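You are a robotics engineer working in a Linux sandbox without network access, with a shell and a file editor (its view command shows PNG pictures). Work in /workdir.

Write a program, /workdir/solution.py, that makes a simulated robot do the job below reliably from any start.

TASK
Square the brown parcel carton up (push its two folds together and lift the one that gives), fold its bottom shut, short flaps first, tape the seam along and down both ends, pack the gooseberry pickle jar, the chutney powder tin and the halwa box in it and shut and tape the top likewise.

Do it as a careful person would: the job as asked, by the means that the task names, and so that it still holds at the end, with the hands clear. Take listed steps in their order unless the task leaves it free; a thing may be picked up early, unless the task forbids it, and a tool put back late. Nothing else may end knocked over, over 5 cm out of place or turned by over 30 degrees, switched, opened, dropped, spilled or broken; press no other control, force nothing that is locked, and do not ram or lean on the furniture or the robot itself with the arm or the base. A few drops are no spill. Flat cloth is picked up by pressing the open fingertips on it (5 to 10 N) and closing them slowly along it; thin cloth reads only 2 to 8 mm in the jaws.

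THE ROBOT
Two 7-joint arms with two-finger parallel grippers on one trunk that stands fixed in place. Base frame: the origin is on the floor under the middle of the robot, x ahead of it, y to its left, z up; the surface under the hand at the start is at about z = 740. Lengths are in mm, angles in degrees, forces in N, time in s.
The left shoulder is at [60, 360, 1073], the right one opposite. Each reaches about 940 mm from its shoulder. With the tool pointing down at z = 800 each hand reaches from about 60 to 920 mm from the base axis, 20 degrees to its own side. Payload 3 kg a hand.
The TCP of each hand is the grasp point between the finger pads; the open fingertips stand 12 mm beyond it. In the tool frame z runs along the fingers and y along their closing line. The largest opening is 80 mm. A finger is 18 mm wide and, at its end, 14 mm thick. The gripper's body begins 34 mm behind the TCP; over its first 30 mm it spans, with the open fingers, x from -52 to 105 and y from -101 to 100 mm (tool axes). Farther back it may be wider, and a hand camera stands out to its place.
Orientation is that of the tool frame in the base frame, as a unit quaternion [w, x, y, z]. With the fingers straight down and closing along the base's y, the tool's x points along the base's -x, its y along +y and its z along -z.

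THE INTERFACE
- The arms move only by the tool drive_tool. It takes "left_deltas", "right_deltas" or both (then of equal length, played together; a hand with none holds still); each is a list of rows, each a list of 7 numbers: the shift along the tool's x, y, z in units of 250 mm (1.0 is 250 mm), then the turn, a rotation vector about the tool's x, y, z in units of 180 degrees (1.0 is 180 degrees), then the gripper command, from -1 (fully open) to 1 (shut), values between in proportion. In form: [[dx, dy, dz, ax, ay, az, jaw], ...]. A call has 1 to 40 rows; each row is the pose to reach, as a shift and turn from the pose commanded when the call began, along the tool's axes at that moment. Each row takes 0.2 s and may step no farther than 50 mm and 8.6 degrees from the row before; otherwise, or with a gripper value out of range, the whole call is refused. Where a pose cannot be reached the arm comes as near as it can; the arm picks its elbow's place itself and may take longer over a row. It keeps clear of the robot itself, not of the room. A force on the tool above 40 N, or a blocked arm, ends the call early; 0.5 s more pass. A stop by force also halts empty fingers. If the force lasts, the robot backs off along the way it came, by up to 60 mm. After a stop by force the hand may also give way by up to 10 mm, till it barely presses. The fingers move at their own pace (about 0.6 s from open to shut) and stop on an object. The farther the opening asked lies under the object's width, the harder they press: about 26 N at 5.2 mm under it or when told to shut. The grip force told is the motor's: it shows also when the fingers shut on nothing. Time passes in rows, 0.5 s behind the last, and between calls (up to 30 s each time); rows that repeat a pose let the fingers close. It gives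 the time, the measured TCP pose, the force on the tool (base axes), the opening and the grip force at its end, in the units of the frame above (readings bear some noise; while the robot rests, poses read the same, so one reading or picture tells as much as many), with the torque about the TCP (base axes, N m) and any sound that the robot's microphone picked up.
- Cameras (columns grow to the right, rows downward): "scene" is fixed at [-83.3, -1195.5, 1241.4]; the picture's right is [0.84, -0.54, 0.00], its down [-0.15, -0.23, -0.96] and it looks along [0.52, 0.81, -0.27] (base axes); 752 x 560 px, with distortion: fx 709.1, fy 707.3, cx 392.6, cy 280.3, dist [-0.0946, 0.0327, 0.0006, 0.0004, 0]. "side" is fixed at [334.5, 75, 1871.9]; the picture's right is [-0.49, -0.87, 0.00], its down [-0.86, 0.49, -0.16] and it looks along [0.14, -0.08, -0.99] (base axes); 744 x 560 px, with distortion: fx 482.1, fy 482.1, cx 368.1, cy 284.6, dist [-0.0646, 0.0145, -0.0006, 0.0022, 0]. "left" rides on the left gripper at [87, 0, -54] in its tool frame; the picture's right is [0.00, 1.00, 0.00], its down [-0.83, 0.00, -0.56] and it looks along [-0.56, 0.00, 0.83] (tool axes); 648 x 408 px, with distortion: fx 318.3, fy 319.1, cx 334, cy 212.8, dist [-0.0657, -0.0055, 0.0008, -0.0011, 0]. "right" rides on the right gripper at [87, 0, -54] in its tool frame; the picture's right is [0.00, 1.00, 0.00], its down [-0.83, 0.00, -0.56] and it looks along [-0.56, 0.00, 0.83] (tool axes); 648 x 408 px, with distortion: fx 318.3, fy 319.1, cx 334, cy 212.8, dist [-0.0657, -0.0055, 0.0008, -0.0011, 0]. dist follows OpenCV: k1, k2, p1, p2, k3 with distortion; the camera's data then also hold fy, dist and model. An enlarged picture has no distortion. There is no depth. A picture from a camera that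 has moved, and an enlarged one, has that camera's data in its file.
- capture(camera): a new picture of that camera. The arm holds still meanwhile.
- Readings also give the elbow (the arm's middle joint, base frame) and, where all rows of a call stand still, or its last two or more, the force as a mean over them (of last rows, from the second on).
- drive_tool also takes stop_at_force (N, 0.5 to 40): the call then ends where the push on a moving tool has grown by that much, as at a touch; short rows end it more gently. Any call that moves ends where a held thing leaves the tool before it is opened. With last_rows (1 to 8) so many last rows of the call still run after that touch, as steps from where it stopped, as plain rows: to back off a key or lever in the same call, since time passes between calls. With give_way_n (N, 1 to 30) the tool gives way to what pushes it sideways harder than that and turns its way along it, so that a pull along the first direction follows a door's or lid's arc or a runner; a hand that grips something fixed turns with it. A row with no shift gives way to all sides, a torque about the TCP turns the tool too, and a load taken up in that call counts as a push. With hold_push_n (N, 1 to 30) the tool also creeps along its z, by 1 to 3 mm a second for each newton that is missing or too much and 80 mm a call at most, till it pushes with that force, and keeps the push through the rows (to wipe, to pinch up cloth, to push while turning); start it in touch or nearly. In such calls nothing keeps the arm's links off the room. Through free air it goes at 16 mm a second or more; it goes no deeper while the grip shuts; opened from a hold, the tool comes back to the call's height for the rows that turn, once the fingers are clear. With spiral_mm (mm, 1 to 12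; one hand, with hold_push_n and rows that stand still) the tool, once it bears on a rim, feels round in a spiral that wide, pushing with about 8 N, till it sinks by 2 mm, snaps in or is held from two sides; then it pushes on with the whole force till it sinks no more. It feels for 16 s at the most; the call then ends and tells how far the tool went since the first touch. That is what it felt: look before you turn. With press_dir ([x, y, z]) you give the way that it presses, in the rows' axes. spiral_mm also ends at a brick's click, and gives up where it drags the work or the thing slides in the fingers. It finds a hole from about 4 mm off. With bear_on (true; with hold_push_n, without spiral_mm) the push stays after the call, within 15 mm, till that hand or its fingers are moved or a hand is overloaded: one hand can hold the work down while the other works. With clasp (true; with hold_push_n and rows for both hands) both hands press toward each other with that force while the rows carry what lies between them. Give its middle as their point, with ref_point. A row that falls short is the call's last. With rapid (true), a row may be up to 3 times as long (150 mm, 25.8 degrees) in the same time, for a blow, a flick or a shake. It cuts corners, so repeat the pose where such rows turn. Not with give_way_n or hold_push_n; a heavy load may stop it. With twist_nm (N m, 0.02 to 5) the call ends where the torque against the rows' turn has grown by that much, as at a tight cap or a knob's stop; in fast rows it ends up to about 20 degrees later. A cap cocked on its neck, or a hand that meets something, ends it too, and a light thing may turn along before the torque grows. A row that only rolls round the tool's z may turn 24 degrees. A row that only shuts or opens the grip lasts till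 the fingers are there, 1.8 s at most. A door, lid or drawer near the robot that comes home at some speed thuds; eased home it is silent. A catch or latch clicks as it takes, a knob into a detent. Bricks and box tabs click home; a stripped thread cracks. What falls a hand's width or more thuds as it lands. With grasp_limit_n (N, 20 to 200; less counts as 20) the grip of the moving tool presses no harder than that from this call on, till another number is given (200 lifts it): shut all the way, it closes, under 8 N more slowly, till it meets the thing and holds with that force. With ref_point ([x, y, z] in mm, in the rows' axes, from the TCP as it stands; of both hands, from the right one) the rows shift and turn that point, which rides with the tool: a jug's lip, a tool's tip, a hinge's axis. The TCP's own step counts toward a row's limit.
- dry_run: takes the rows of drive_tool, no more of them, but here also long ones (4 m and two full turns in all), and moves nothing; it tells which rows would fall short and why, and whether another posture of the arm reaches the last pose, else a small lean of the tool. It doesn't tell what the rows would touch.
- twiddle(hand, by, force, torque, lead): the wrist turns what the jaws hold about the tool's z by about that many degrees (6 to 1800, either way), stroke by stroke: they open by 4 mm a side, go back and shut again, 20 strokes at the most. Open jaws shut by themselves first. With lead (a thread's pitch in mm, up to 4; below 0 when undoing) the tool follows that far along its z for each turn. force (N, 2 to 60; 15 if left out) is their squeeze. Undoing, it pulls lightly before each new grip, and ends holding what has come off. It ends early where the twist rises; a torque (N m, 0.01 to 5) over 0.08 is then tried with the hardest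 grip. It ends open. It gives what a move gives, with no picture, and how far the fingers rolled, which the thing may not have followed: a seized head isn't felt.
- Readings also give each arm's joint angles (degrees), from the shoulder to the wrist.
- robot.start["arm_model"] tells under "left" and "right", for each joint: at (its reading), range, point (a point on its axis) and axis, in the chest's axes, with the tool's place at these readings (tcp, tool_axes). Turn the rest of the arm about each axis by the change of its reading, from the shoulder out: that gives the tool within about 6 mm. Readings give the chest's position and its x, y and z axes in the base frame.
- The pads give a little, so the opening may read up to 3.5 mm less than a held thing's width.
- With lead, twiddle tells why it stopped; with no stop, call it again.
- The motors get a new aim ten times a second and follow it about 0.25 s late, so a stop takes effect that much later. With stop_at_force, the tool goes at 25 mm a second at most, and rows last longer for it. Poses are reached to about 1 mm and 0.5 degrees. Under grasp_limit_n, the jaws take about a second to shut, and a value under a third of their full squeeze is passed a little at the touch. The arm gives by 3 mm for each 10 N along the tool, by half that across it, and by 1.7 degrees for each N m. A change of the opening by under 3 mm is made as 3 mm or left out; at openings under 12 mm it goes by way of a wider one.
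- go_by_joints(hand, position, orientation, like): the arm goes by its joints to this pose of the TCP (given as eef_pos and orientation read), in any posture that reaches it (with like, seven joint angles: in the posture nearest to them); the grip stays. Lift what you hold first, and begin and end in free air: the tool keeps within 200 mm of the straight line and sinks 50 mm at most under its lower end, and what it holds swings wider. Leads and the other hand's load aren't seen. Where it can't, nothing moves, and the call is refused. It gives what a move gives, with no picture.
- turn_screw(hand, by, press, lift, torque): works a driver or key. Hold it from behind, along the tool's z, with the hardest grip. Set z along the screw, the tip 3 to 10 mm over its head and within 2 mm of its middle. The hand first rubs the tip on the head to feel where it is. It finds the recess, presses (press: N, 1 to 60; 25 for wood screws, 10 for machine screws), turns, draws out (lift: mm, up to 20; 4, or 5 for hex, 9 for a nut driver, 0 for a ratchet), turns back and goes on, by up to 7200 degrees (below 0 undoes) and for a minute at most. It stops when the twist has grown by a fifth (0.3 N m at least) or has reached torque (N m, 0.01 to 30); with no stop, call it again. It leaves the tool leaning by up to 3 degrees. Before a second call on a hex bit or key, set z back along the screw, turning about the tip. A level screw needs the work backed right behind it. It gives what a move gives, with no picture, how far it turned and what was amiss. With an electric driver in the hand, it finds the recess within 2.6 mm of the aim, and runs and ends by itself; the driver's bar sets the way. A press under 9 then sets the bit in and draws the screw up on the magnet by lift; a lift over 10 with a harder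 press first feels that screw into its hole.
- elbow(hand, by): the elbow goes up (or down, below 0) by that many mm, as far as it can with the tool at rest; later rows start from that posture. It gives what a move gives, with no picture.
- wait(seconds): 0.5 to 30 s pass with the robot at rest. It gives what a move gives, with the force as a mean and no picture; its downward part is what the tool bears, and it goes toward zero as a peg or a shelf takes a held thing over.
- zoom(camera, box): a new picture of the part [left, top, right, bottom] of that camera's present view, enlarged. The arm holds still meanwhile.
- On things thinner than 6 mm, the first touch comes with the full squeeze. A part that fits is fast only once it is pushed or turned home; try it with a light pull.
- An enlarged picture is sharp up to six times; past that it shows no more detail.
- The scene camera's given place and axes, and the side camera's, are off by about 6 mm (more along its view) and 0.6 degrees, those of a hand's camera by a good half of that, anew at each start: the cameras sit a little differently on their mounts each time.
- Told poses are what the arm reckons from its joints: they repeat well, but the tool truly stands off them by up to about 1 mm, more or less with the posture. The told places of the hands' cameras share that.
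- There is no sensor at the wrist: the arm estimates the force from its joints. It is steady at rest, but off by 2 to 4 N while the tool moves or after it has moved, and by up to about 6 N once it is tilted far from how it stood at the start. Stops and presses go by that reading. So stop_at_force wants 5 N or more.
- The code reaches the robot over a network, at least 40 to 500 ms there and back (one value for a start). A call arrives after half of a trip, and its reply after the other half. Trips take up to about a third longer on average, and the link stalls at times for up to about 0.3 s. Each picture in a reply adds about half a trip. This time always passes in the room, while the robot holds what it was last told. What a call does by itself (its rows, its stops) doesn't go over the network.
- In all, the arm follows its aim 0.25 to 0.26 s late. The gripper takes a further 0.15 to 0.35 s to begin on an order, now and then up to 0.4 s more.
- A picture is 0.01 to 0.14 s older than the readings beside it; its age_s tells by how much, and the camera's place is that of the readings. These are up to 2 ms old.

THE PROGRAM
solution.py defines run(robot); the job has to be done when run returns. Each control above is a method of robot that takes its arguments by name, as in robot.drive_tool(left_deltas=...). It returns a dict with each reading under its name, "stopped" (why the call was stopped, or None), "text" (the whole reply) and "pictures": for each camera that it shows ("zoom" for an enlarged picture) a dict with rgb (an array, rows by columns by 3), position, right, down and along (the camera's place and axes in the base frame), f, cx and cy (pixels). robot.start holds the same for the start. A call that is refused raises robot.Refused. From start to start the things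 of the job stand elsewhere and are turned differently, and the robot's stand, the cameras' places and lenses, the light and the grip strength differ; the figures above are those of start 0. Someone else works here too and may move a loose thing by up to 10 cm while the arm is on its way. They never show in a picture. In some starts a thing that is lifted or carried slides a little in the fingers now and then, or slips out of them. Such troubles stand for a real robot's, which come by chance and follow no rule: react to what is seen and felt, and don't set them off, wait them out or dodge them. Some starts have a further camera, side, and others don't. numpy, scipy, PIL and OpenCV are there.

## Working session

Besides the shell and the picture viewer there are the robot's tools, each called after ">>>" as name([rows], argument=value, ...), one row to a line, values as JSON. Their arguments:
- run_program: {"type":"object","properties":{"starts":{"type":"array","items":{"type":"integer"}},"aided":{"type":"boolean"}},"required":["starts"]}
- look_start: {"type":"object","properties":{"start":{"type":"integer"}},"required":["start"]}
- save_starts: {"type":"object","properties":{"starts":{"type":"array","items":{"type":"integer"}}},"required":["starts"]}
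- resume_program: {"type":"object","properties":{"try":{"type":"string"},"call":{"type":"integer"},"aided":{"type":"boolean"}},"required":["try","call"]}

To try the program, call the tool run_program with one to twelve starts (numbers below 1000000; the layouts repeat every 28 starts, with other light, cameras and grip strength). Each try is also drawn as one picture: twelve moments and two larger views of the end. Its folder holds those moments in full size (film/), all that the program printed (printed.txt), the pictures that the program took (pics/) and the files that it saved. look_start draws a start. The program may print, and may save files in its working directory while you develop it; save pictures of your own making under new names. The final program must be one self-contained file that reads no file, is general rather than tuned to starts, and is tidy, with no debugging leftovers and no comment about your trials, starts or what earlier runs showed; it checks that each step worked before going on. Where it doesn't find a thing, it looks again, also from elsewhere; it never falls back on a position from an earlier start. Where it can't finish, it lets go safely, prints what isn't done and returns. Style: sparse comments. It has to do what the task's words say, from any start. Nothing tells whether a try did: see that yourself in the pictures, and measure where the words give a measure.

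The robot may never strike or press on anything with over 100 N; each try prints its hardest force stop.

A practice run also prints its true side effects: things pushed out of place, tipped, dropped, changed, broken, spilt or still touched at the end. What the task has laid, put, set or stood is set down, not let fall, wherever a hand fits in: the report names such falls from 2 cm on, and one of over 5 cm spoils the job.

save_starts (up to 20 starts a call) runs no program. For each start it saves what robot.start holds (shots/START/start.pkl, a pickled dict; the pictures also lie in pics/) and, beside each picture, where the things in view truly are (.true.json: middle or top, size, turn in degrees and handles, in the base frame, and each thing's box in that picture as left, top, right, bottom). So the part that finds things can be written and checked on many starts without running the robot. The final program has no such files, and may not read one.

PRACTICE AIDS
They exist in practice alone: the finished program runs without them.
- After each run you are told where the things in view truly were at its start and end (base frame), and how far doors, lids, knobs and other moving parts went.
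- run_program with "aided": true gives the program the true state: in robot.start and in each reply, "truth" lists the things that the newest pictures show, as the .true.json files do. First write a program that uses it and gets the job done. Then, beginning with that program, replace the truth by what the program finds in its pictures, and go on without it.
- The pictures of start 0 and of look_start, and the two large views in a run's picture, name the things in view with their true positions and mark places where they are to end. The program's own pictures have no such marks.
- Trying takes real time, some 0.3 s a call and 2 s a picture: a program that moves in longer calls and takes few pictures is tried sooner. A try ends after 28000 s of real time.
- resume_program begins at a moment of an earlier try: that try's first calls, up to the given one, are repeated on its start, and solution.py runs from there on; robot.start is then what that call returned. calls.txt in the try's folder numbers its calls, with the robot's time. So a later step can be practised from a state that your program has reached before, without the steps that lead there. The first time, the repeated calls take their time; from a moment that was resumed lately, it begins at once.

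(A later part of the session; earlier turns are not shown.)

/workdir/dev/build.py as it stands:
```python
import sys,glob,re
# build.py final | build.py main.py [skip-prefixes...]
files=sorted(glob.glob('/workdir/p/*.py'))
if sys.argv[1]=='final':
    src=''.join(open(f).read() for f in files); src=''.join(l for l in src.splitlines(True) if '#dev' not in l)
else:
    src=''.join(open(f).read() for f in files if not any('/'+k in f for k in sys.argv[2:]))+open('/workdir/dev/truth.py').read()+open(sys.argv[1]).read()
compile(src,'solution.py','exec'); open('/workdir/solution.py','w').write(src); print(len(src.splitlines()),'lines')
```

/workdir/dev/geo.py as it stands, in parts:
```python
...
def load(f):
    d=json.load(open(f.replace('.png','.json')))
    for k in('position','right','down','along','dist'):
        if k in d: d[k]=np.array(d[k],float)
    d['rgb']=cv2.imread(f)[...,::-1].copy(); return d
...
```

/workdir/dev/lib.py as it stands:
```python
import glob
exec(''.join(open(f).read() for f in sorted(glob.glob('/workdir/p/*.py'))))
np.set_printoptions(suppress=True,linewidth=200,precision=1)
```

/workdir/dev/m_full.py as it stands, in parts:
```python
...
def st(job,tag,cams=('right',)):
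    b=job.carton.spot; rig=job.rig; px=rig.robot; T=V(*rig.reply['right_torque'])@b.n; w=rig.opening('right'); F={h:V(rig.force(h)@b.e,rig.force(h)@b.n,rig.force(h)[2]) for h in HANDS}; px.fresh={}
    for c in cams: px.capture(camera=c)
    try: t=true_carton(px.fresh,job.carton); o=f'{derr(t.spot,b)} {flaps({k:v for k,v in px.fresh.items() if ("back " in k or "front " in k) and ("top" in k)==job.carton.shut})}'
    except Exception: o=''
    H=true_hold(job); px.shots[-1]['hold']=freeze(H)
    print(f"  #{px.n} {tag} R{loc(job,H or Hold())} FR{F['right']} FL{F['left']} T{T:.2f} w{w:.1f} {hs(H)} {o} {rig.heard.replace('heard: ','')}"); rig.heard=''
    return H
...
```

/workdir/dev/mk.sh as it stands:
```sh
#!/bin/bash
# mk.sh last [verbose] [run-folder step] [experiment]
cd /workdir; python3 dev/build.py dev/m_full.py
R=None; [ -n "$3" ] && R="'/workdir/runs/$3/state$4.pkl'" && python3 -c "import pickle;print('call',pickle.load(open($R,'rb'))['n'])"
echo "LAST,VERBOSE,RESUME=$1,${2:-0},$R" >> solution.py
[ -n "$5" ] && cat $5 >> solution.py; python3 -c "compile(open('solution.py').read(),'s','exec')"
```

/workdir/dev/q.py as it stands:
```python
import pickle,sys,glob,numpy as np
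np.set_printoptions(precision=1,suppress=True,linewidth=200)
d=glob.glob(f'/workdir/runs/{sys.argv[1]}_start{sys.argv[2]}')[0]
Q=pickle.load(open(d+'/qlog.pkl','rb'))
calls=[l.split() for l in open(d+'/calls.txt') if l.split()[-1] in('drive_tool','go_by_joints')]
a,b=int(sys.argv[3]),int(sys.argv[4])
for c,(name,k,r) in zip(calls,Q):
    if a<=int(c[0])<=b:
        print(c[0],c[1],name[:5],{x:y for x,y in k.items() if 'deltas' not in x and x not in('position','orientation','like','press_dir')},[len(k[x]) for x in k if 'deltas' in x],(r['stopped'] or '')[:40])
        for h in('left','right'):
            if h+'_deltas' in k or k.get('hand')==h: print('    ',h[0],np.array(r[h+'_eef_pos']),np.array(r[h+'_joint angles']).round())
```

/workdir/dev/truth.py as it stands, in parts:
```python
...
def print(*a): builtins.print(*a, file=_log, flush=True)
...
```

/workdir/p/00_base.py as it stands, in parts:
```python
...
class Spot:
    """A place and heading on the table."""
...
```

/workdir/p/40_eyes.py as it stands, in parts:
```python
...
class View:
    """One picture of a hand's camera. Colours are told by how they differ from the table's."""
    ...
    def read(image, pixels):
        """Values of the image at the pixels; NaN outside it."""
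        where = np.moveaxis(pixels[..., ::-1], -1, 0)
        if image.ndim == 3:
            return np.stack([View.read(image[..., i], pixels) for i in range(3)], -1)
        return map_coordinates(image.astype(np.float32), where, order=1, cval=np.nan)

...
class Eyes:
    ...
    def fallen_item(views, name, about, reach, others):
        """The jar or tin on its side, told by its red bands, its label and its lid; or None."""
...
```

>>> resume_program(try="107_start101", call=171, aided=true)

```text
start 101: the program ran to its end; ended at 827 s after 225 calls; force stops 8, the hardest at 189 N; side effects: none; picture: runs/109_start101/film.png
truly, at the start (base frame, mm): brown parcel carton middle [557.0, -128.0, 742.0], turned -88.0 degrees; gooseberry pickle jar middle [719.0, 83.0, 782.0], turned 75.0 degrees; brown parcel carton inside top [513.0, -129.0, 813.0], turned -88.0 degrees; chutney powder tin middle [633.0, 107.0, 783.0], turned 75.0 degrees; halwa box middle [546.0, 130.0, 778.0], turned 75.0 degrees; brown parcel carton back wall middle [563.0, -267.0, 751.0], turned to 178.0 degrees (shut 90.0, open 0.0); brown parcel carton back bottom flap middle [477.0, -271.0, 751.0], turned to 0.0 degrees (shut 90.0, open 0.0); brown parcel carton right wall middle [564.0, -298.0, 744.0], turned to 2.0 degrees (shut 90.0, open 0.0); brown parcel carton right bottom flap middle [482.0, -301.0, 744.0], turned to -0.0 degrees (shut 90.0, open 0.0); brown parcel carton back top flap middle [649.0, -264.0, 751.0], turned to 0.0 degrees (shut 90.0, open 0.0); brown parcel carton right top flap middle [647.0, -294.0, 744.0], turned to -0.0 degrees (shut 90.0, open 0.0); brown parcel carton front bottom flap middle [471.0, -131.0, 742.0], turned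 to 0.0 degrees (shut 90.0, open 0.0); brown parcel carton left wall middle [556.0, -98.0, 748.0], turned to 2.0 degrees (shut 90.0, open 0.0); brown parcel carton left bottom flap middle [474.0, -101.0, 748.0], turned to 0.0 degrees (shut 90.0, open 0.0); brown parcel carton front top flap middle [644.0, -124.0, 742.0], turned to 0.0 degrees (shut 90.0, open 0.0); brown parcel carton left top flap middle [639.0, -94.0, 748.0], turned to 0.0 degrees (shut 90.0, open 0.0)
truly, at the end (base frame, mm): brown parcel carton middle [410.0, -73.0, 861.0], turned -121.0 degrees; gooseberry pickle jar middle [702.0, 60.0, 775.0], turned -18.0 degrees; brown parcel carton inside top [471.0, -110.0, 906.0], turned -121.0 degrees; chutney powder tin middle [627.0, 95.0, 783.0], turned 77.0 degrees; halwa box middle [547.0, 127.0, 778.0], turned 75.0 degrees; brown parcel carton right bottom flap middle [436.0, -171.0, 908.0], turned to 89.7 degrees (shut 90.0, open 0.0); brown parcel carton front bottom flap middle [440.0, -92.0, 912.0], turned to 89.9 degrees (shut 90.0, open 0.0); brown parcel carton left bottom flap middle [503.0, -56.0, 908.0], turned to 89.7 degrees (shut 90.0, open 0.0); brown parcel carton back bottom flap middle [499.0, -135.0, 912.0], turned to 90.0 degrees (shut 90.0, open 0.0); brown parcel carton right wall middle [416.0, -200.0, 861.0], turned to 87.2 degrees (shut 90.0, open 0.0); brown parcel carton left wall middle [523.0, -26.0, 861.0], turned to 87.2 degrees (shut 90.0, open 0.0); brown parcel carton back wall middle [529.0, -153.0, 861.0], turned to 92.8 degrees (shut 90.0, open 0.0)
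truly, parts that move: brown parcel carton back wall turns from 90 (shut) to 0 (open) degrees: 178 at the start, 92.8 to 178 on the way, 92.8 at the end; brown parcel carton back bottom flap turns from 90 (shut) to 0 (open) degrees: 0 at the start, 0 to 90 on the way, 90 at the end; brown parcel carton right wall turns from 90 (shut) to 0 (open) degrees: 2 at the start, 2 to 87.2 on the way, 87.2 at the end; brown parcel carton right bottom flap turns from 90 (shut) to 0 (open) degrees: -0 at the start, -0 to 89.7 on the way, 89.7 at the end; brown parcel carton back top flap turns from 90 (shut) to 0 (open) degrees: 0 at the start, -1.2 to 7.6 on the way, 0.9 at the end; brown parcel carton right top flap turns from 90 (shut) to 0 (open) degrees: -0 at the start, -0 to 2.5 on the way, 1.8 at the end; brown parcel carton front bottom flap turns from 90 (shut) to 0 (open) degrees: 0 at the start, 0 to 90 on the way, 89.9 at the end; brown parcel carton left wall turns from 90 (shut) to 0 (open) degrees: 2 at the start, 2 to 87.2 on the way, 87.2 at the end
```

```bash
cd /workdir && python3 dev/sm.py 109 | cut -c1-1800; grep -c . runs/109_start101/calls.txt; sed -n '108,116p;168,176p' runs/109_start101/calls.txt; ls runs/109_start101; grep -n "limit" runs/109_start101/log.txt | cut -c1-220
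```

```text
## 109_start101  12#171 end#396 t826 real481
 12: laying gooseberry pickle jar (656.9,193.0,150.0) 22.885971760636657 | lower True [ 0.8  1.3 12.3] [ 2.5 -0.1 -0.1] | #184 MOVED gooseberry by[-66. 114.   0.] to[653. 197. 782.] [749.0, 816.0] | {'goose': ([653.0, 197.0, 782.0], [749.0, 816.0]), 'chutn': ([633.0, 107.0, 783.0], [748.0, 818.0]), 'halwa': ([545.0, 130.0, 778.0], [748.0, 808.0])} | #186 MOVED gooseberry by[ -3.   2. -15.] to[650. 199. 767.] [735.0, 799.0] | #187 laid (-80.1,-35.1,-14.3) th87 bt=-0 fb=90 lb=90 lt=-0 rb=90 rt=0 L[ 1.1  0.2 -1.4] 64 R[-0.5  1.3  0.8] 50 | {'name': 'gooseberry pickle jar', 'centre': [650.0, 199.0, 767.0], 'size': [54.0, 54.0, 68.0], 'yaw': 62.0, 'tilt': 90, 'foot_top_z': [735.0, 799.0]} | #194 goose None None | fallen goose 0.98 | #201 goose None None | fallen goose 0.82 | lower True [0.8 1.2 0.7] [3.7 1.  3. ] | #207 MOVED gooseberry by[  49. -148.   20.] to[699.  51. 787.] [746.0, 827.0] | {'goose': ([699.0, 51.0, 787.0], [746.0, 827.0]), 'chutn': ([633.0, 106.0, 783.0], [748.0, 818.0]), 'halwa': ([546.0, 128.0, 778.0], [748.0, 808.0])} | dry r1:j5, 6 at  297/72 | #216 MOVED gooseberry by[  8.  14. -12.] to[707.  65. 775.] [748.0, 802.0] | #217 th91 up s-2/42 l-66/27 q0.18 from(4.6,19.4,7.1) err(66.9,34.1,7.2) | inside goose 0.38 | #225 th82 up s65/4 l-59/76 q0.39 from(1.3,28.2,-3.6) err(5.5,39.9,0.4) | #225 th87 up s-12/-1 l23/7 q0.22 from(-45.8,27.3,-13.0) err(-33.6,1.7,-3.9) | #232 goose None None | fallen goose 0.82 | lower False [ 0.9  0.2 68.8] [ 0.   0.  -3.7] | #238 MOVED gooseberry by[-156.   66.   69.] to[551. 131. 844.] [809.0, 880.0] | {'goose': ([551.0, 131.0, 844.0], [809.0, 880.0]), 'chutn': ([631.0, 102.0, 783.0], [748.0, 818.0]), 'halwa': ([547.0, 128.0, 778.0], [748.0, 808.0])} | lower False [ 1.8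 -0.6 66.9] [ 1.3 -0.2 -4.5] | {'goose': ([552.0, 131.0, 
396
108 278.6 s drive_tool
109 278.8 s dry_run
110 282.4 s drive_tool
111 285.3 s drive_tool
112 287.0 s drive_tool
113 287.8 s drive_tool
114 288.0 s dry_run
115 293.5 s drive_tool
116 294.7 s wait
168 366.0 s drive_tool
169 367.1 s wait
170 367.3 s capture
171 367.6 s capture
172 367.9 s dry_run
173 371.8 s drive_tool
174 373.0 s wait
175 373.2 s capture
176 374.4 s drive_tool
calls.txt
film
film.png
log.txt
pics
printed.txt
qlog.pkl
shots2.pkl
solution.py
state12.pkl
81:   #314 t666 drive  8 L[-0.3  0.3  2.5] 80 R[-1.8  1.6  1.4] 70  stopped in row 5 (left hand): the force on the tool passed its limit at 51 N (the readings
82:Interrupted: stopped in row 5 (left hand): the force on the tool passed its limit at 51 N (the readings are from after the stop); the commanded pose is now the measured one
90:   #339 t716 drive  8 L[-0.9  0.3 -1.9] 80 R[-0.5  1.5  1. ] 70  stopped in row 6 (left hand): the force on the tool passed its limit at 61 N (the readings
91:Interrupted: stopped in row 6 (left hand): the force on the tool passed its limit at 61 N (the readings are from after the stop); the commanded pose is now the measured one
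99:   #364 t768 drive  8 L[ 0.9 -0.3  2.9] 80 R[-0.3  0.8  0.2] 70  stopped in row 5 (left hand): the force on the tool passed its limit at 55 N (the readings
100:Interrupted: stopped in row 5 (left hand): the force on the tool passed its limit at 55 N (the readings are from after the stop); the commanded pose is now the measured one
108:   #389 t818 drive  8 L[1.7 0.7 4.9] 80 R[-1.7  1.2  0.3] 70  stopped in row 5 (left hand): the force on the tool passed its limit at 44 N (the readings
109:Interrupted: stopped in row 5 (left hand): the force on the tool passed its limit at 44 N (the readings are from after the stop); the commanded pose is now the measured one
```

View /workdir/runs/109_start101/film.png

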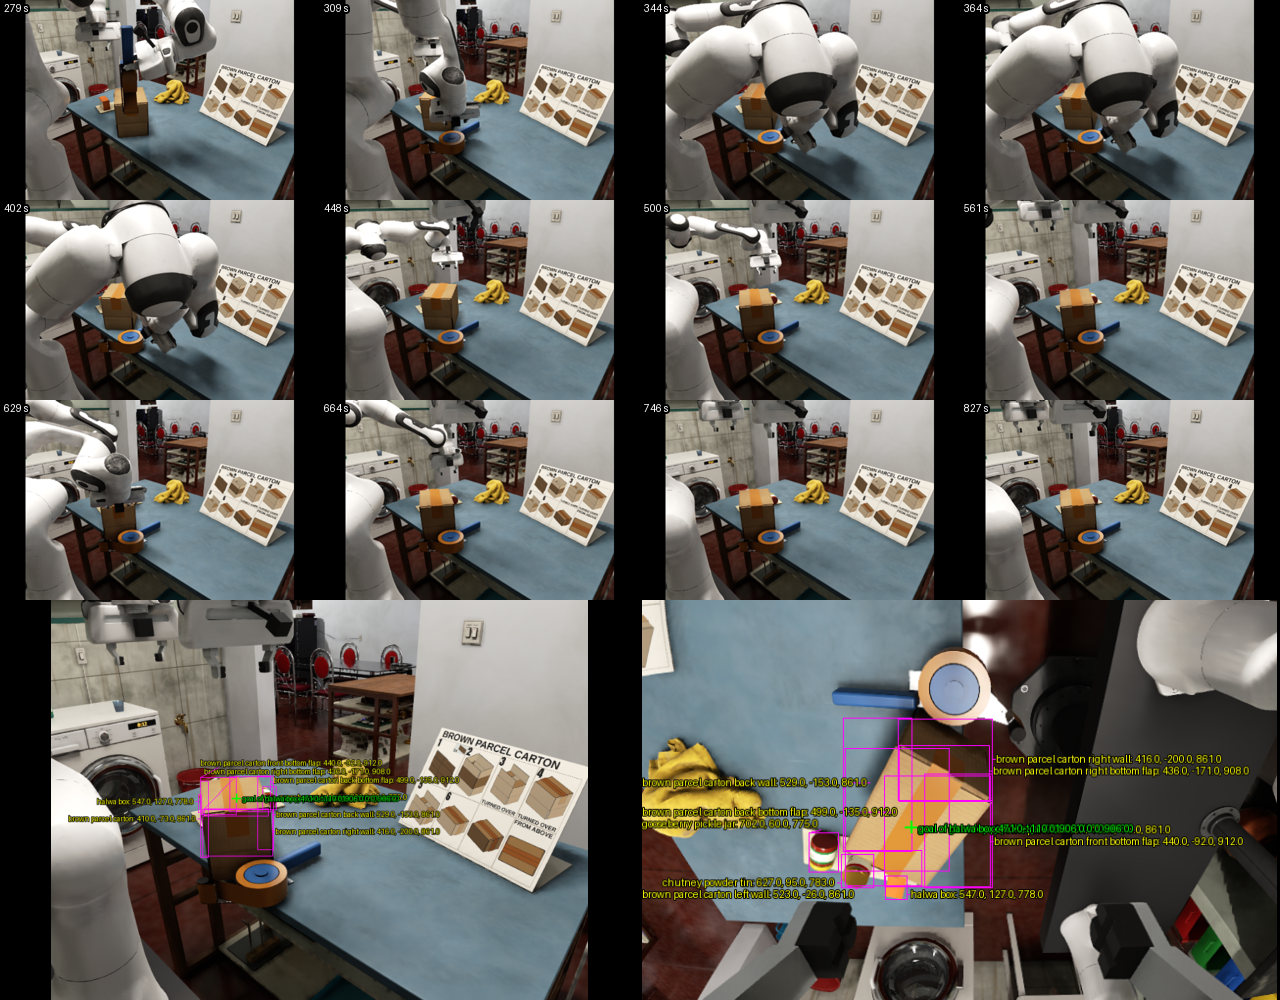

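```bash
cd /workdir && export OMP_NUM_THREADS=1 && sed -n '1,26p' runs/109_start101/log.txt | cut -c1-200 | grep -v "^item"; python3 dev/q.py 109 101 202 210 | cut -c1-160; cat > dev/s28.py <<'E'
exec(open('/workdir/dev/lib.py').read())
import pickle,sys
from PIL import Image
S=pickle.load(open(f'/workdir/runs/{sys.argv[1]}/shots2.pkl','rb')); N=[int(a) for a in sys.argv[2:]]
S=[s for s in S if s['n'] in N]; M=Image.new('RGB',(1296,408*((len(S)+1)//2)))
for i,s in enumerate(S): M.paste(Image.fromarray(s['pic']['rgb']),(i%2*648,i//2*408))
M.resize((M.width*3//4,M.height*3//4)).save('/workdir/view/a.png')
E
python3 dev/s28.py 109_start101 198 201 207
```

```text
== 12 pack the gooseberry pickle jar #171 t0 real0
  #178 goose ('(716.9,83.0,-0.1)', np.int64(76)) ('(-0.6,2.1,-75.1)', 76.0)
  laying gooseberry pickle jar (656.9,193.0,150.0) 22.885971760636657
   #183 t399 drive  15 L[ 2.5 -0.1 -0.1] 54 R[-0.2  1.2  0.9] 50  stopped in row 15 (left hand): the force on the tool changed by as much as was asked; the 
  lower True [ 0.8  1.3 12.3] [ 2.5 -0.1 -0.1]
   #184 MOVED gooseberry by[-66. 114.   0.] to[653. 197. 782.] [749.0, 816.0]
    {'goose': ([653.0, 197.0, 782.0], [749.0, 816.0]), 'chutn': ([633.0, 107.0, 783.0], [748.0, 818.0]), 'halwa': ([545.0, 130.0, 778.0], [748.0, 808.0])}
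   #186 MOVED gooseberry by[ -3.   2. -15.] to[650. 199. 767.] [735.0, 799.0]
  #187 laid (-80.1,-35.1,-14.3) th87 bt=-0 fb=90 lb=90 lt=-0 rb=90 rt=0 L[ 1.1  0.2 -1.4] 64 R[-0.5  1.3  0.8] 50
{'name': 'gooseberry pickle jar', 'centre': [650.0, 199.0, 767.0], 'size': [54.0, 54.0, 68.0], 'yaw': 62.0, 'tilt': 90, 'foot_top_z': [735.0, 799.0]}
  #194 goose None None
fallen goose 0.98
  #201 goose None None
fallen goose 0.82
  lower True [0.8 1.2 0.7] [3.7 1.  3. ]
   #207 MOVED gooseberry by[  49. -148.   20.] to[699.  51. 787.] [746.0, 827.0]
    {'goose': ([699.0, 51.0, 787.0], [746.0, 827.0]), 'chutn': ([633.0, 106.0, 783.0], [748.0, 818.0]), 'halwa': ([546.0, 128.0, 778.0], [748.0, 808.0])}
   #209 dry right hand would fall short: row 1, 2, 3, 4, 5, 6, 7, 8, 9 (row 1: joint 5, 6 at its end (1 is at the shoulder); short by 297.0 mm and 72.0 degrees; another posture of the arm reaches the 
   #210 t444 go_by right 0 L[ 1.9 -1.   0.8] 63 R[-0.5  0.   0.2] 50   q[-32.  -2.  34. 102. 135.  -3. -46.]
   #211 t448 go_by right 0 L[ 2.7 -1.   2.1] 63 R[0.  1.6 0.5] 50   q[ -2. -30.   5. 127.  15.  75. -84.]
   #212 t449 go_by right 0 L[ 1.5 -0.7  3.4] 63 R[0.  1.8 0.4] 50   q[  2. -33.   1. 130.   1.  84. -87.]
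   #216 MOVED gooseberry by[  8.  14. -12.] to[707.  65. 775.] [748.0, 802.0]
  #217 fit (504.9,-128.9,228.1) th91 up s-2/42 l-66/27 q0.18 from(4.6,19.4,7.1) err(66.9,34.1,7.2) true th87 up bb=90 fb=90 ft=1 lb=90 rb=90
```

View /workdir/view/a.png

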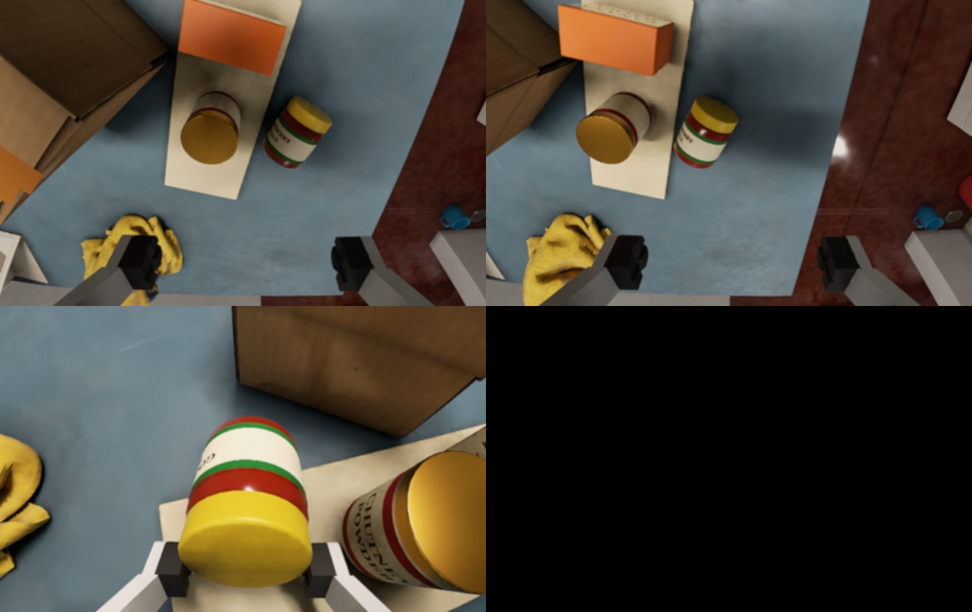

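```bash
cd /workdir && export OMP_NUM_THREADS=1 && cat > dev/s29.py <<'E'
exec(open('/workdir/dev/lib.py').read())
import pickle,sys
S=pickle.load(open(f'/workdir/runs/109_start101/shots2.pkl','rb')); st=pickle.load(open('/workdir/runs/107_start101/state11.pkl','rb'))
L=[s for s in S if s['hand']=='left']
for a,b in zip(L,L[1:]):
    t=b['truth'].get(JAR)
    if b['n']-a['n']==3 and t and t.get('tilt',0)>80:
        views=[View('left',s['pic'],st['mounts']['left']) for s in (a,b)]
        it=Eyes.fallen_item(views,JAR,Spot(*t['centre'][:2],0),100,[])
        print(b['n'],t['centre'],t['yaw'],it and (it.spot.c[:2],it.spot.yaw,'along',(it.spot.c-t['centre'])@it.spot.e,'across',(it.spot.c-t['centre'])@it.spot.n))
Q=pickle.load(open('/workdir/runs/109_start101/qlog.pkl','rb'))
for name,k,r in Q[:22]: print(name,len(k.get('left_deltas',[])),r['left_eef_pos'],r['stopped'] and r['stopped'][:30])
E
python3 dev/s29.py
```

```text
fallen goose 0.98
194 [650.0, 199.0, 767.0] 62.0 (array([647.6, 190.1]), np.float64(151.62), 'along', np.float64(-2.0868109042747696), 'across', np.float64(8.97928216784607))
fallen goose 0.8
201 [650.0, 199.0, 767.0] 62.0 (array([643.8, 195. ]), np.float64(147.6), 'along', np.float64(3.1252990752165144), 'across', np.float64(6.720870902676921))
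fallen goose 0.81
232 [707.0, 65.0, 775.0] -32.0 (array([707.4,  67.6]), np.float64(64.0), 'along', np.float64(2.500523081845715), 'across', np.float64(0.8042152043666831))
fallen goose 0.8
270 [707.0, 65.0, 775.0] -27.0 (array([706.6,  67. ]), np.float64(69.27272727272727), 'along', np.float64(1.6821034675632613), 'across', np.float64(1.1030906200976032))
fallen goose 0.83
308 [702.0, 60.0, 775.0] -18.0 (array([700.5,  62.1]), np.float64(75.64285714285714), 'along', np.float64(1.6624667317488047), 'across', np.float64(1.9738805348420645))
fallen goose 0.81
336 [702.0, 60.0, 775.0] -18.0 (array([700. ,  62.2]), np.float64(75.75), 'along', np.float64(1.6602578186758217), 'across', np.float64(2.467947770465901))
fallen goose 0.78
361 [702.0, 60.0, 775.0] -18.0 (array([698.7,  62.4]), np.float64(74.63636363636364), 'along', np.float64(1.4550406682639019), 'across', np.float64(3.831519620739297))
fallen goose 0.81
386 [702.0, 60.0, 775.0] -18.0 (array([701.,  62.]), np.float64(75.42857142857143), 'along', np.float64(1.6840827331568178), 'across', np.float64(1.4710082759396816))
drive_tool 16 [678.3, 33.7, 959.5] None
drive_tool 2 [678.2, 123.1, 959.6] None
drive_tool 18 [771.1, 175.6, 906.1] None
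drive_tool 8 [717.2, 84.2, 791.1] None
drive_tool 38 [645.3, 200.9, 846.3] None
drive_tool 15 [645.5, 201.3, 783.3] stopped in row 15 (left hand):
drive_tool 11 [642.8, 200.1, 972.4] None
drive_tool 12 [678.7, 36.6, 960.2] None
drive_tool 2 [679.4, 127.6, 960.5] None
drive_tool 10 [610.3, 144.8, 959.8] None
drive_tool 2 [610.5, 234.8, 960.5] None
drive_tool 11 [570.1, 241.5, 920.4] None
drive_tool 9 [630.9, 204.6, 783.3] None
drive_tool 38 [716.4, 79.5, 867.8] None
drive_tool 15 [716.7, 80.5, 793.7] None
drive_tool 11 [737.5, 114.8, 960.6] None
go_by_joints 0 [737.6, 114.8, 961.1] None
go_by_joints 0 [737.2, 114.8, 961.3] None
go_by_joints 0 [737.1, 114.8, 961.3] None
drive_tool 23 [433.0, 47.0, 1216.9] None
drive_tool 35 [650.1, 39.1, 941.5] None
drive_tool 29 [608.9, -26.3, 942.6] None
```

```bash
cd /workdir && export OMP_NUM_THREADS=1 && python3 - <<'E'
import pickle
for r in ('102','103','104','111'):
  for n in (10,11,12):
    f=f'/workdir/runs/107_start{r}/state{n}.pkl'; s=pickle.load(open(f,'rb')); s['step']=n+1; pickle.dump(s,open(f.replace(f'state{n}',f'statex{n+1}'),'wb'))
E
sed -i 's/^LAY=.*/LAY={JAR:[(-70,-110,y) for y in (150,180,210)],TIN:[(-10,-150,y) for y in (-30,0,30,330)]}; ONTABLE={JAR:1,TIN:1}/' dev/x_lay.py
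dev/mk.sh 13 0 107_start102 x12 dev/x_lay.py; echo "NOTES=0" >> solution.py
```

```text
2011 lines
call 169
```

>>> resume_program(try="107_start102", call=169, aided=true)

```text
start 102: the program ran to its end; ended at 672 s after 145 calls; force stops 0; side effects: none; picture: runs/110_start102/film.png
truly, at the start (base frame, mm): brown parcel carton middle [540.0, -110.0, 742.0], turned -90.0 degrees; gooseberry pickle jar middle [552.0, 243.0, 782.0], turned -125.0 degrees; brown parcel carton inside top [495.0, -110.0, 813.0], turned -90.0 degrees; chutney powder tin middle [626.0, 192.0, 783.0], turned -125.0 degrees; halwa box middle [700.0, 141.0, 778.0], turned -125.0 degrees; brown parcel carton back wall middle [540.0, -250.0, 751.0], turned to 178.0 degrees (shut 90.0, open 0.0); brown parcel carton back bottom flap middle [454.0, -250.0, 751.0], turned to 0.0 degrees (shut 90.0, open 0.0); brown parcel carton right wall middle [540.0, -280.0, 744.0], turned to 2.0 degrees (shut 90.0, open 0.0); brown parcel carton back top flap middle [626.0, -250.0, 751.0], turned to 0.0 degrees (shut 90.0, open 0.0); brown parcel carton right bottom flap middle [458.0, -280.0, 744.0], turned to -0.0 degrees (shut 90.0, open 0.0); brown parcel carton left wall middle [540.0, -80.0, 748.0], turned to 2.0 degrees (shut 90.0, open 0.0); brown parcel carton right top flap middle [622.0, -280.0, 744.0], turned to -0.0 degrees (shut 90.0, open 0.0); brown parcel carton front bottom flap middle [454.0, -110.0, 742.0], turned to 0.0 degrees (shut 90.0, open 0.0); brown parcel carton left bottom flap middle [458.0, -80.0, 748.0], turned to 0.0 degrees (shut 90.0, open 0.0); brown parcel carton front top flap middle [626.0, -110.0, 742.0], turned to 0.0 degrees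 (shut 90.0, open 0.0); brown parcel carton left top flap middle [622.0, -80.0, 748.0], turned to 0.0 degrees (shut 90.0, open 0.0)
truly, at the end (base frame, mm): brown parcel carton middle [547.0, -157.0, 792.0], turned -123.0 degrees; gooseberry pickle jar middle [443.0, -167.0, 781.0], turned -81.0 degrees; brown parcel carton inside top [486.0, -118.0, 748.0], turned -123.0 degrees; chutney powder tin middle [525.0, -75.0, 782.0], turned -96.0 degrees; halwa box middle [484.0, -120.0, 777.0], turned -61.0 degrees; brown parcel carton right top flap middle [430.0, -206.0, 875.0], turned to 0.2 degrees (shut 90.0, open 0.0); brown parcel carton back top flap middle [397.0, -69.0, 863.0], turned to -55.0 degrees (shut 90.0, open 0.0); brown parcel carton left top flap middle [539.0, -35.0, 875.0], turned to -0.1 degrees (shut 90.0, open 0.0); brown parcel carton front top flap middle [571.0, -173.0, 863.0], turned to -55.6 degrees (shut 90.0, open 0.0); brown parcel carton right wall middle [429.0, -207.0, 792.0], turned to 87.2 degrees (shut 90.0, open 0.0)
truly, parts that move: brown parcel carton back wall turns from 90 (shut) to 0 (open) degrees: 178 at the start, 85.3 to 178 on the way, 92.8 at the end; brown parcel carton back bottom flap turns from 90 (shut) to 0 (open) degrees: 0 at the start, -4.5 to 90.3 on the way, 90.2 at the end; brown parcel carton right wall turns from 90 (shut) to 0 (open) degrees: 2 at the start, 2 to 94.7 on the way, 87.2 at the end; brown parcel carton back top flap turns from 90 (shut) to 0 (open) degrees: 0 at the start, -76.4 to 4.8 on the way, -55 at the end; brown parcel carton right bottom flap turns from 90 (shut) to 0 (open) degrees: -0 at the start, -0 to 105.3 on the way, 89.9 at the end; brown parcel carton left wall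 turns from 90 (shut) to 0 (open) degrees: 2 at the start, 2 to 94.7 on the way, 87.2 at the end; brown parcel carton right top flap turns from 90 (shut) to 0 (open) degrees: -0 at the start, -0 to 0.2 on the way, 0.2 at the end; brown parcel carton front bottom flap turns from 90 (shut) to 0 (open) degrees: 0 at the start, -1.5 to 90.3 on the way, 90.2 at the end
```

```bash
cd /workdir && grep -v "^item\|go_by\|MOVED" runs/110_start102/log.txt | cut -c1-210 | head -70
```

```text
== 12 pack the gooseberry pickle jar #169 t0 real0
  #176 goose ('(549.9,245.0,0.0)', np.int64(76)) ('(-0.4,-2.9,125.0)', 76.0)
  laying gooseberry pickle jar (479.9,135.0,210.0) 31.811483106230163
   #177 dry left hand would fall short: row 37 (row 37: joint 3, 7 at its end (1 is at the shoulder); short by 32.0 mm and 1.0 degrees; another posture of the arm reaches the last pose)
  lower True [-0.8 -0.6  0.5] [-1.2  0.  -1.4]
    {'goose': ([475.0, 132.0, 768.0], [731.0, 805.0]), 'chutn': ([626.0, 192.0, 783.0], [748.0, 818.0]), 'halwa': ([484.0, -120.0, 777.0], [747.0, 807.0])}
  #189 laid (6.6,2.3,2.7) th87 bb=90 bt=-55 fb=90 ft=-55 lb=90 lt=-0 rb=90 rt=0 L[-0.8 -1.   0.4] 63 R[ 0.7 -0.2  1.3] 50
{'name': 'gooseberry pickle jar', 'centre': [475.0, 132.0, 767.0], 'size': [54.0, 54.0, 68.0], 'yaw': 120.0, 'tilt': 90, 'foot_top_z': [730.0, 803.0]}
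  #196 goose None None
fallen goose 0.98
  #203 goose None None
fallen goose 1.0
   #208 t470 drive  15 L[-2.5  0.5  0.9] 54 R[ 0.3 -0.5 -0.4] 50  stopped in row 15 (left hand): the force on the tool changed by as much as was asked; the 
  lower True [0.7 0.7 9.4] [-2.5  0.5  0.9]
    {'goose': ([553.0, 239.0, 783.0], [748.0, 819.0]), 'chutn': ([626.0, 192.0, 783.0], [748.0, 818.0]), 'halwa': ([484.0, -120.0, 777.0], [747.0, 807.0])}
  #215 fit (482.9,-119.2,237.5) th92 up s-2/0 l-58/-56 q0.99 from(-6.0,0.1,-2.7) err(-0.9,-2.2,0.1) true th87 up bt=-55 ft=-55 lt=-0 rt=0
inside goose 0.0
  #222 goose ('(550.7,243.1,0.1)', np.int64(76)) ('(-1.6,-2.1,78.1)', 76.0)
  lower True [ 2.8 -0.3  2.9] [0.3 1.5 4.6]
    {'goose': ([443.0, -168.0, 793.0], [759.0, 828.0]), 'chutn': ([626.0, 192.0, 783.0], [748.0, 818.0]), 'halwa': ([484.0, -120.0, 777.0], [747.0, 807.0])}
  #234 fit (482.9,-119.2,237.5) th92 up s-1/1 l-57/-56 q0.99 from(0.0,-0.0,0.0) err(-0.7,-2.4,0.1) true th87 up bt=-55 ft=-56 lt=-0 rt=0
inside goose 1.0
== 13 pack the chutney powder tin #234 t517 real132
  #241 chutn ('(625.4,193.7,0.1)', np.int64(78)) ('(-1.0,-1.5,125.1)', 78.0)
  laying chutney powder tin (615.4,43.7,0.0) 36.215682497500296
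  lower True [0.  0.5 1.7] [1.1 2.2 2. ]
    {'goose': ([443.0, -167.0, 781.0], [747.0, 815.0]), 'chutn': ([621.0, 44.0, 767.0], [730.0, 804.0]), 'halwa': ([484.0, -120.0, 777.0], [747.0, 807.0])}
  #250 laid (0.7,2.3,0.0) th87 bb=90 bt=-55 fb=90 ft=-56 lb=90 lt=-0 rt=0 L[-0.4  2.1 -3.1] 64 R[ 0.4 -0.4  0.2] 50
{'name': 'chutney powder tin', 'centre': [621.0, 44.0, 767.0], 'size': [55.0, 55.0, 70.0], 'yaw': -91.0, 'tilt': 90, 'foot_top_z': [730.0, 805.0]}
  #257 chutn None None
fallen chutn 0.9
  #264 chutn None None
fallen chutn 0.95
   #269 t593 drive  15 L[-2.6  0.   0.9] 70 R[-0.2  0.3  0.7] 50  stopped in row 15 (left hand): the force on the tool changed by as much as was asked; the 
  lower True [ 0.2 -1.   6.3] [-2.6  0.   0.9]
    {'goose': ([443.0, -167.0, 781.0], [747.0, 815.0]), 'chutn': ([701.0, 141.0, 775.0], [738.0, 812.0]), 'halwa': ([484.0, -120.0, 777.0], [747.0, 807.0])}
  #276 fit (483.2,-119.0,237.5) th92 up s-2/1 l-58/-57 q0.99 from(0.3,-0.1,-0.0) err(-1.0,-2.3,0.1) true th87 up bt=-55 ft=-56 lt=-0 rt=0
inside chutn 0.0
  #283 chutn None None
fallen chutn 1.0
   #288 t631 drive  15 L[-1.7 -0.4 -1. ] 54 R[-0.5  0.5 -0.1] 50  stopped in row 15 (left hand): the force on the tool changed by as much as was asked; the 
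  lower True [0.8 0.3 8.2] [-1.7 -0.4 -1. ]
    {'goose': ([443.0, -167.0, 781.0], [747.0, 815.0]), 'chutn': ([547.0, 239.0, 784.0], [748.0, 819.0]), 'halwa': ([484.0, -120.0, 777.0], [747.0, 807.0])}
  #295 fit (482.9,-119.0,237.5) th92 up s-1/1 l-58/-56 q0.99 from(-0.1,0.2,-0.0) err(-0.9,-2.5,0.1) true th87 up bt=-55 ft=-56 lt=-0 rt=0
inside chutn 0.0
  #302 chutn ('(546.6,241.1,-4.0)', np.int64(78)) ('(-2.0,-0.6,89.0)', 78.0)
  lower True [-0.3 -1.4  3.9] [0.  1.  6.2]
    {'goose': ([443.0, -167.0, 781.0], [747.0, 815.0]), 'chutn': ([524.0, -74.0, 794.0], [759.0, 829.0]), 'halwa': ([484.0, -120.0, 777.0], [747.0, 807.0])}
  #314 fit (482.9,-119.1,237.5) th92 up s-2/1 l-57/-56 q0.98 from(-0.1,0.0,0.0) err(-0.8,-2.5,0.1) true th87 up bt=-55 ft=-56 lt=-0 rt=0
inside chutn 0.9716944098472595
== end #314 t672 real307
```

```bash
cd /workdir && dev/mk.sh 99 0 && echo "NOTES=0; import warnings; warnings.simplefilter('ignore')" >> solution.py
```

```text
2011 lines
```

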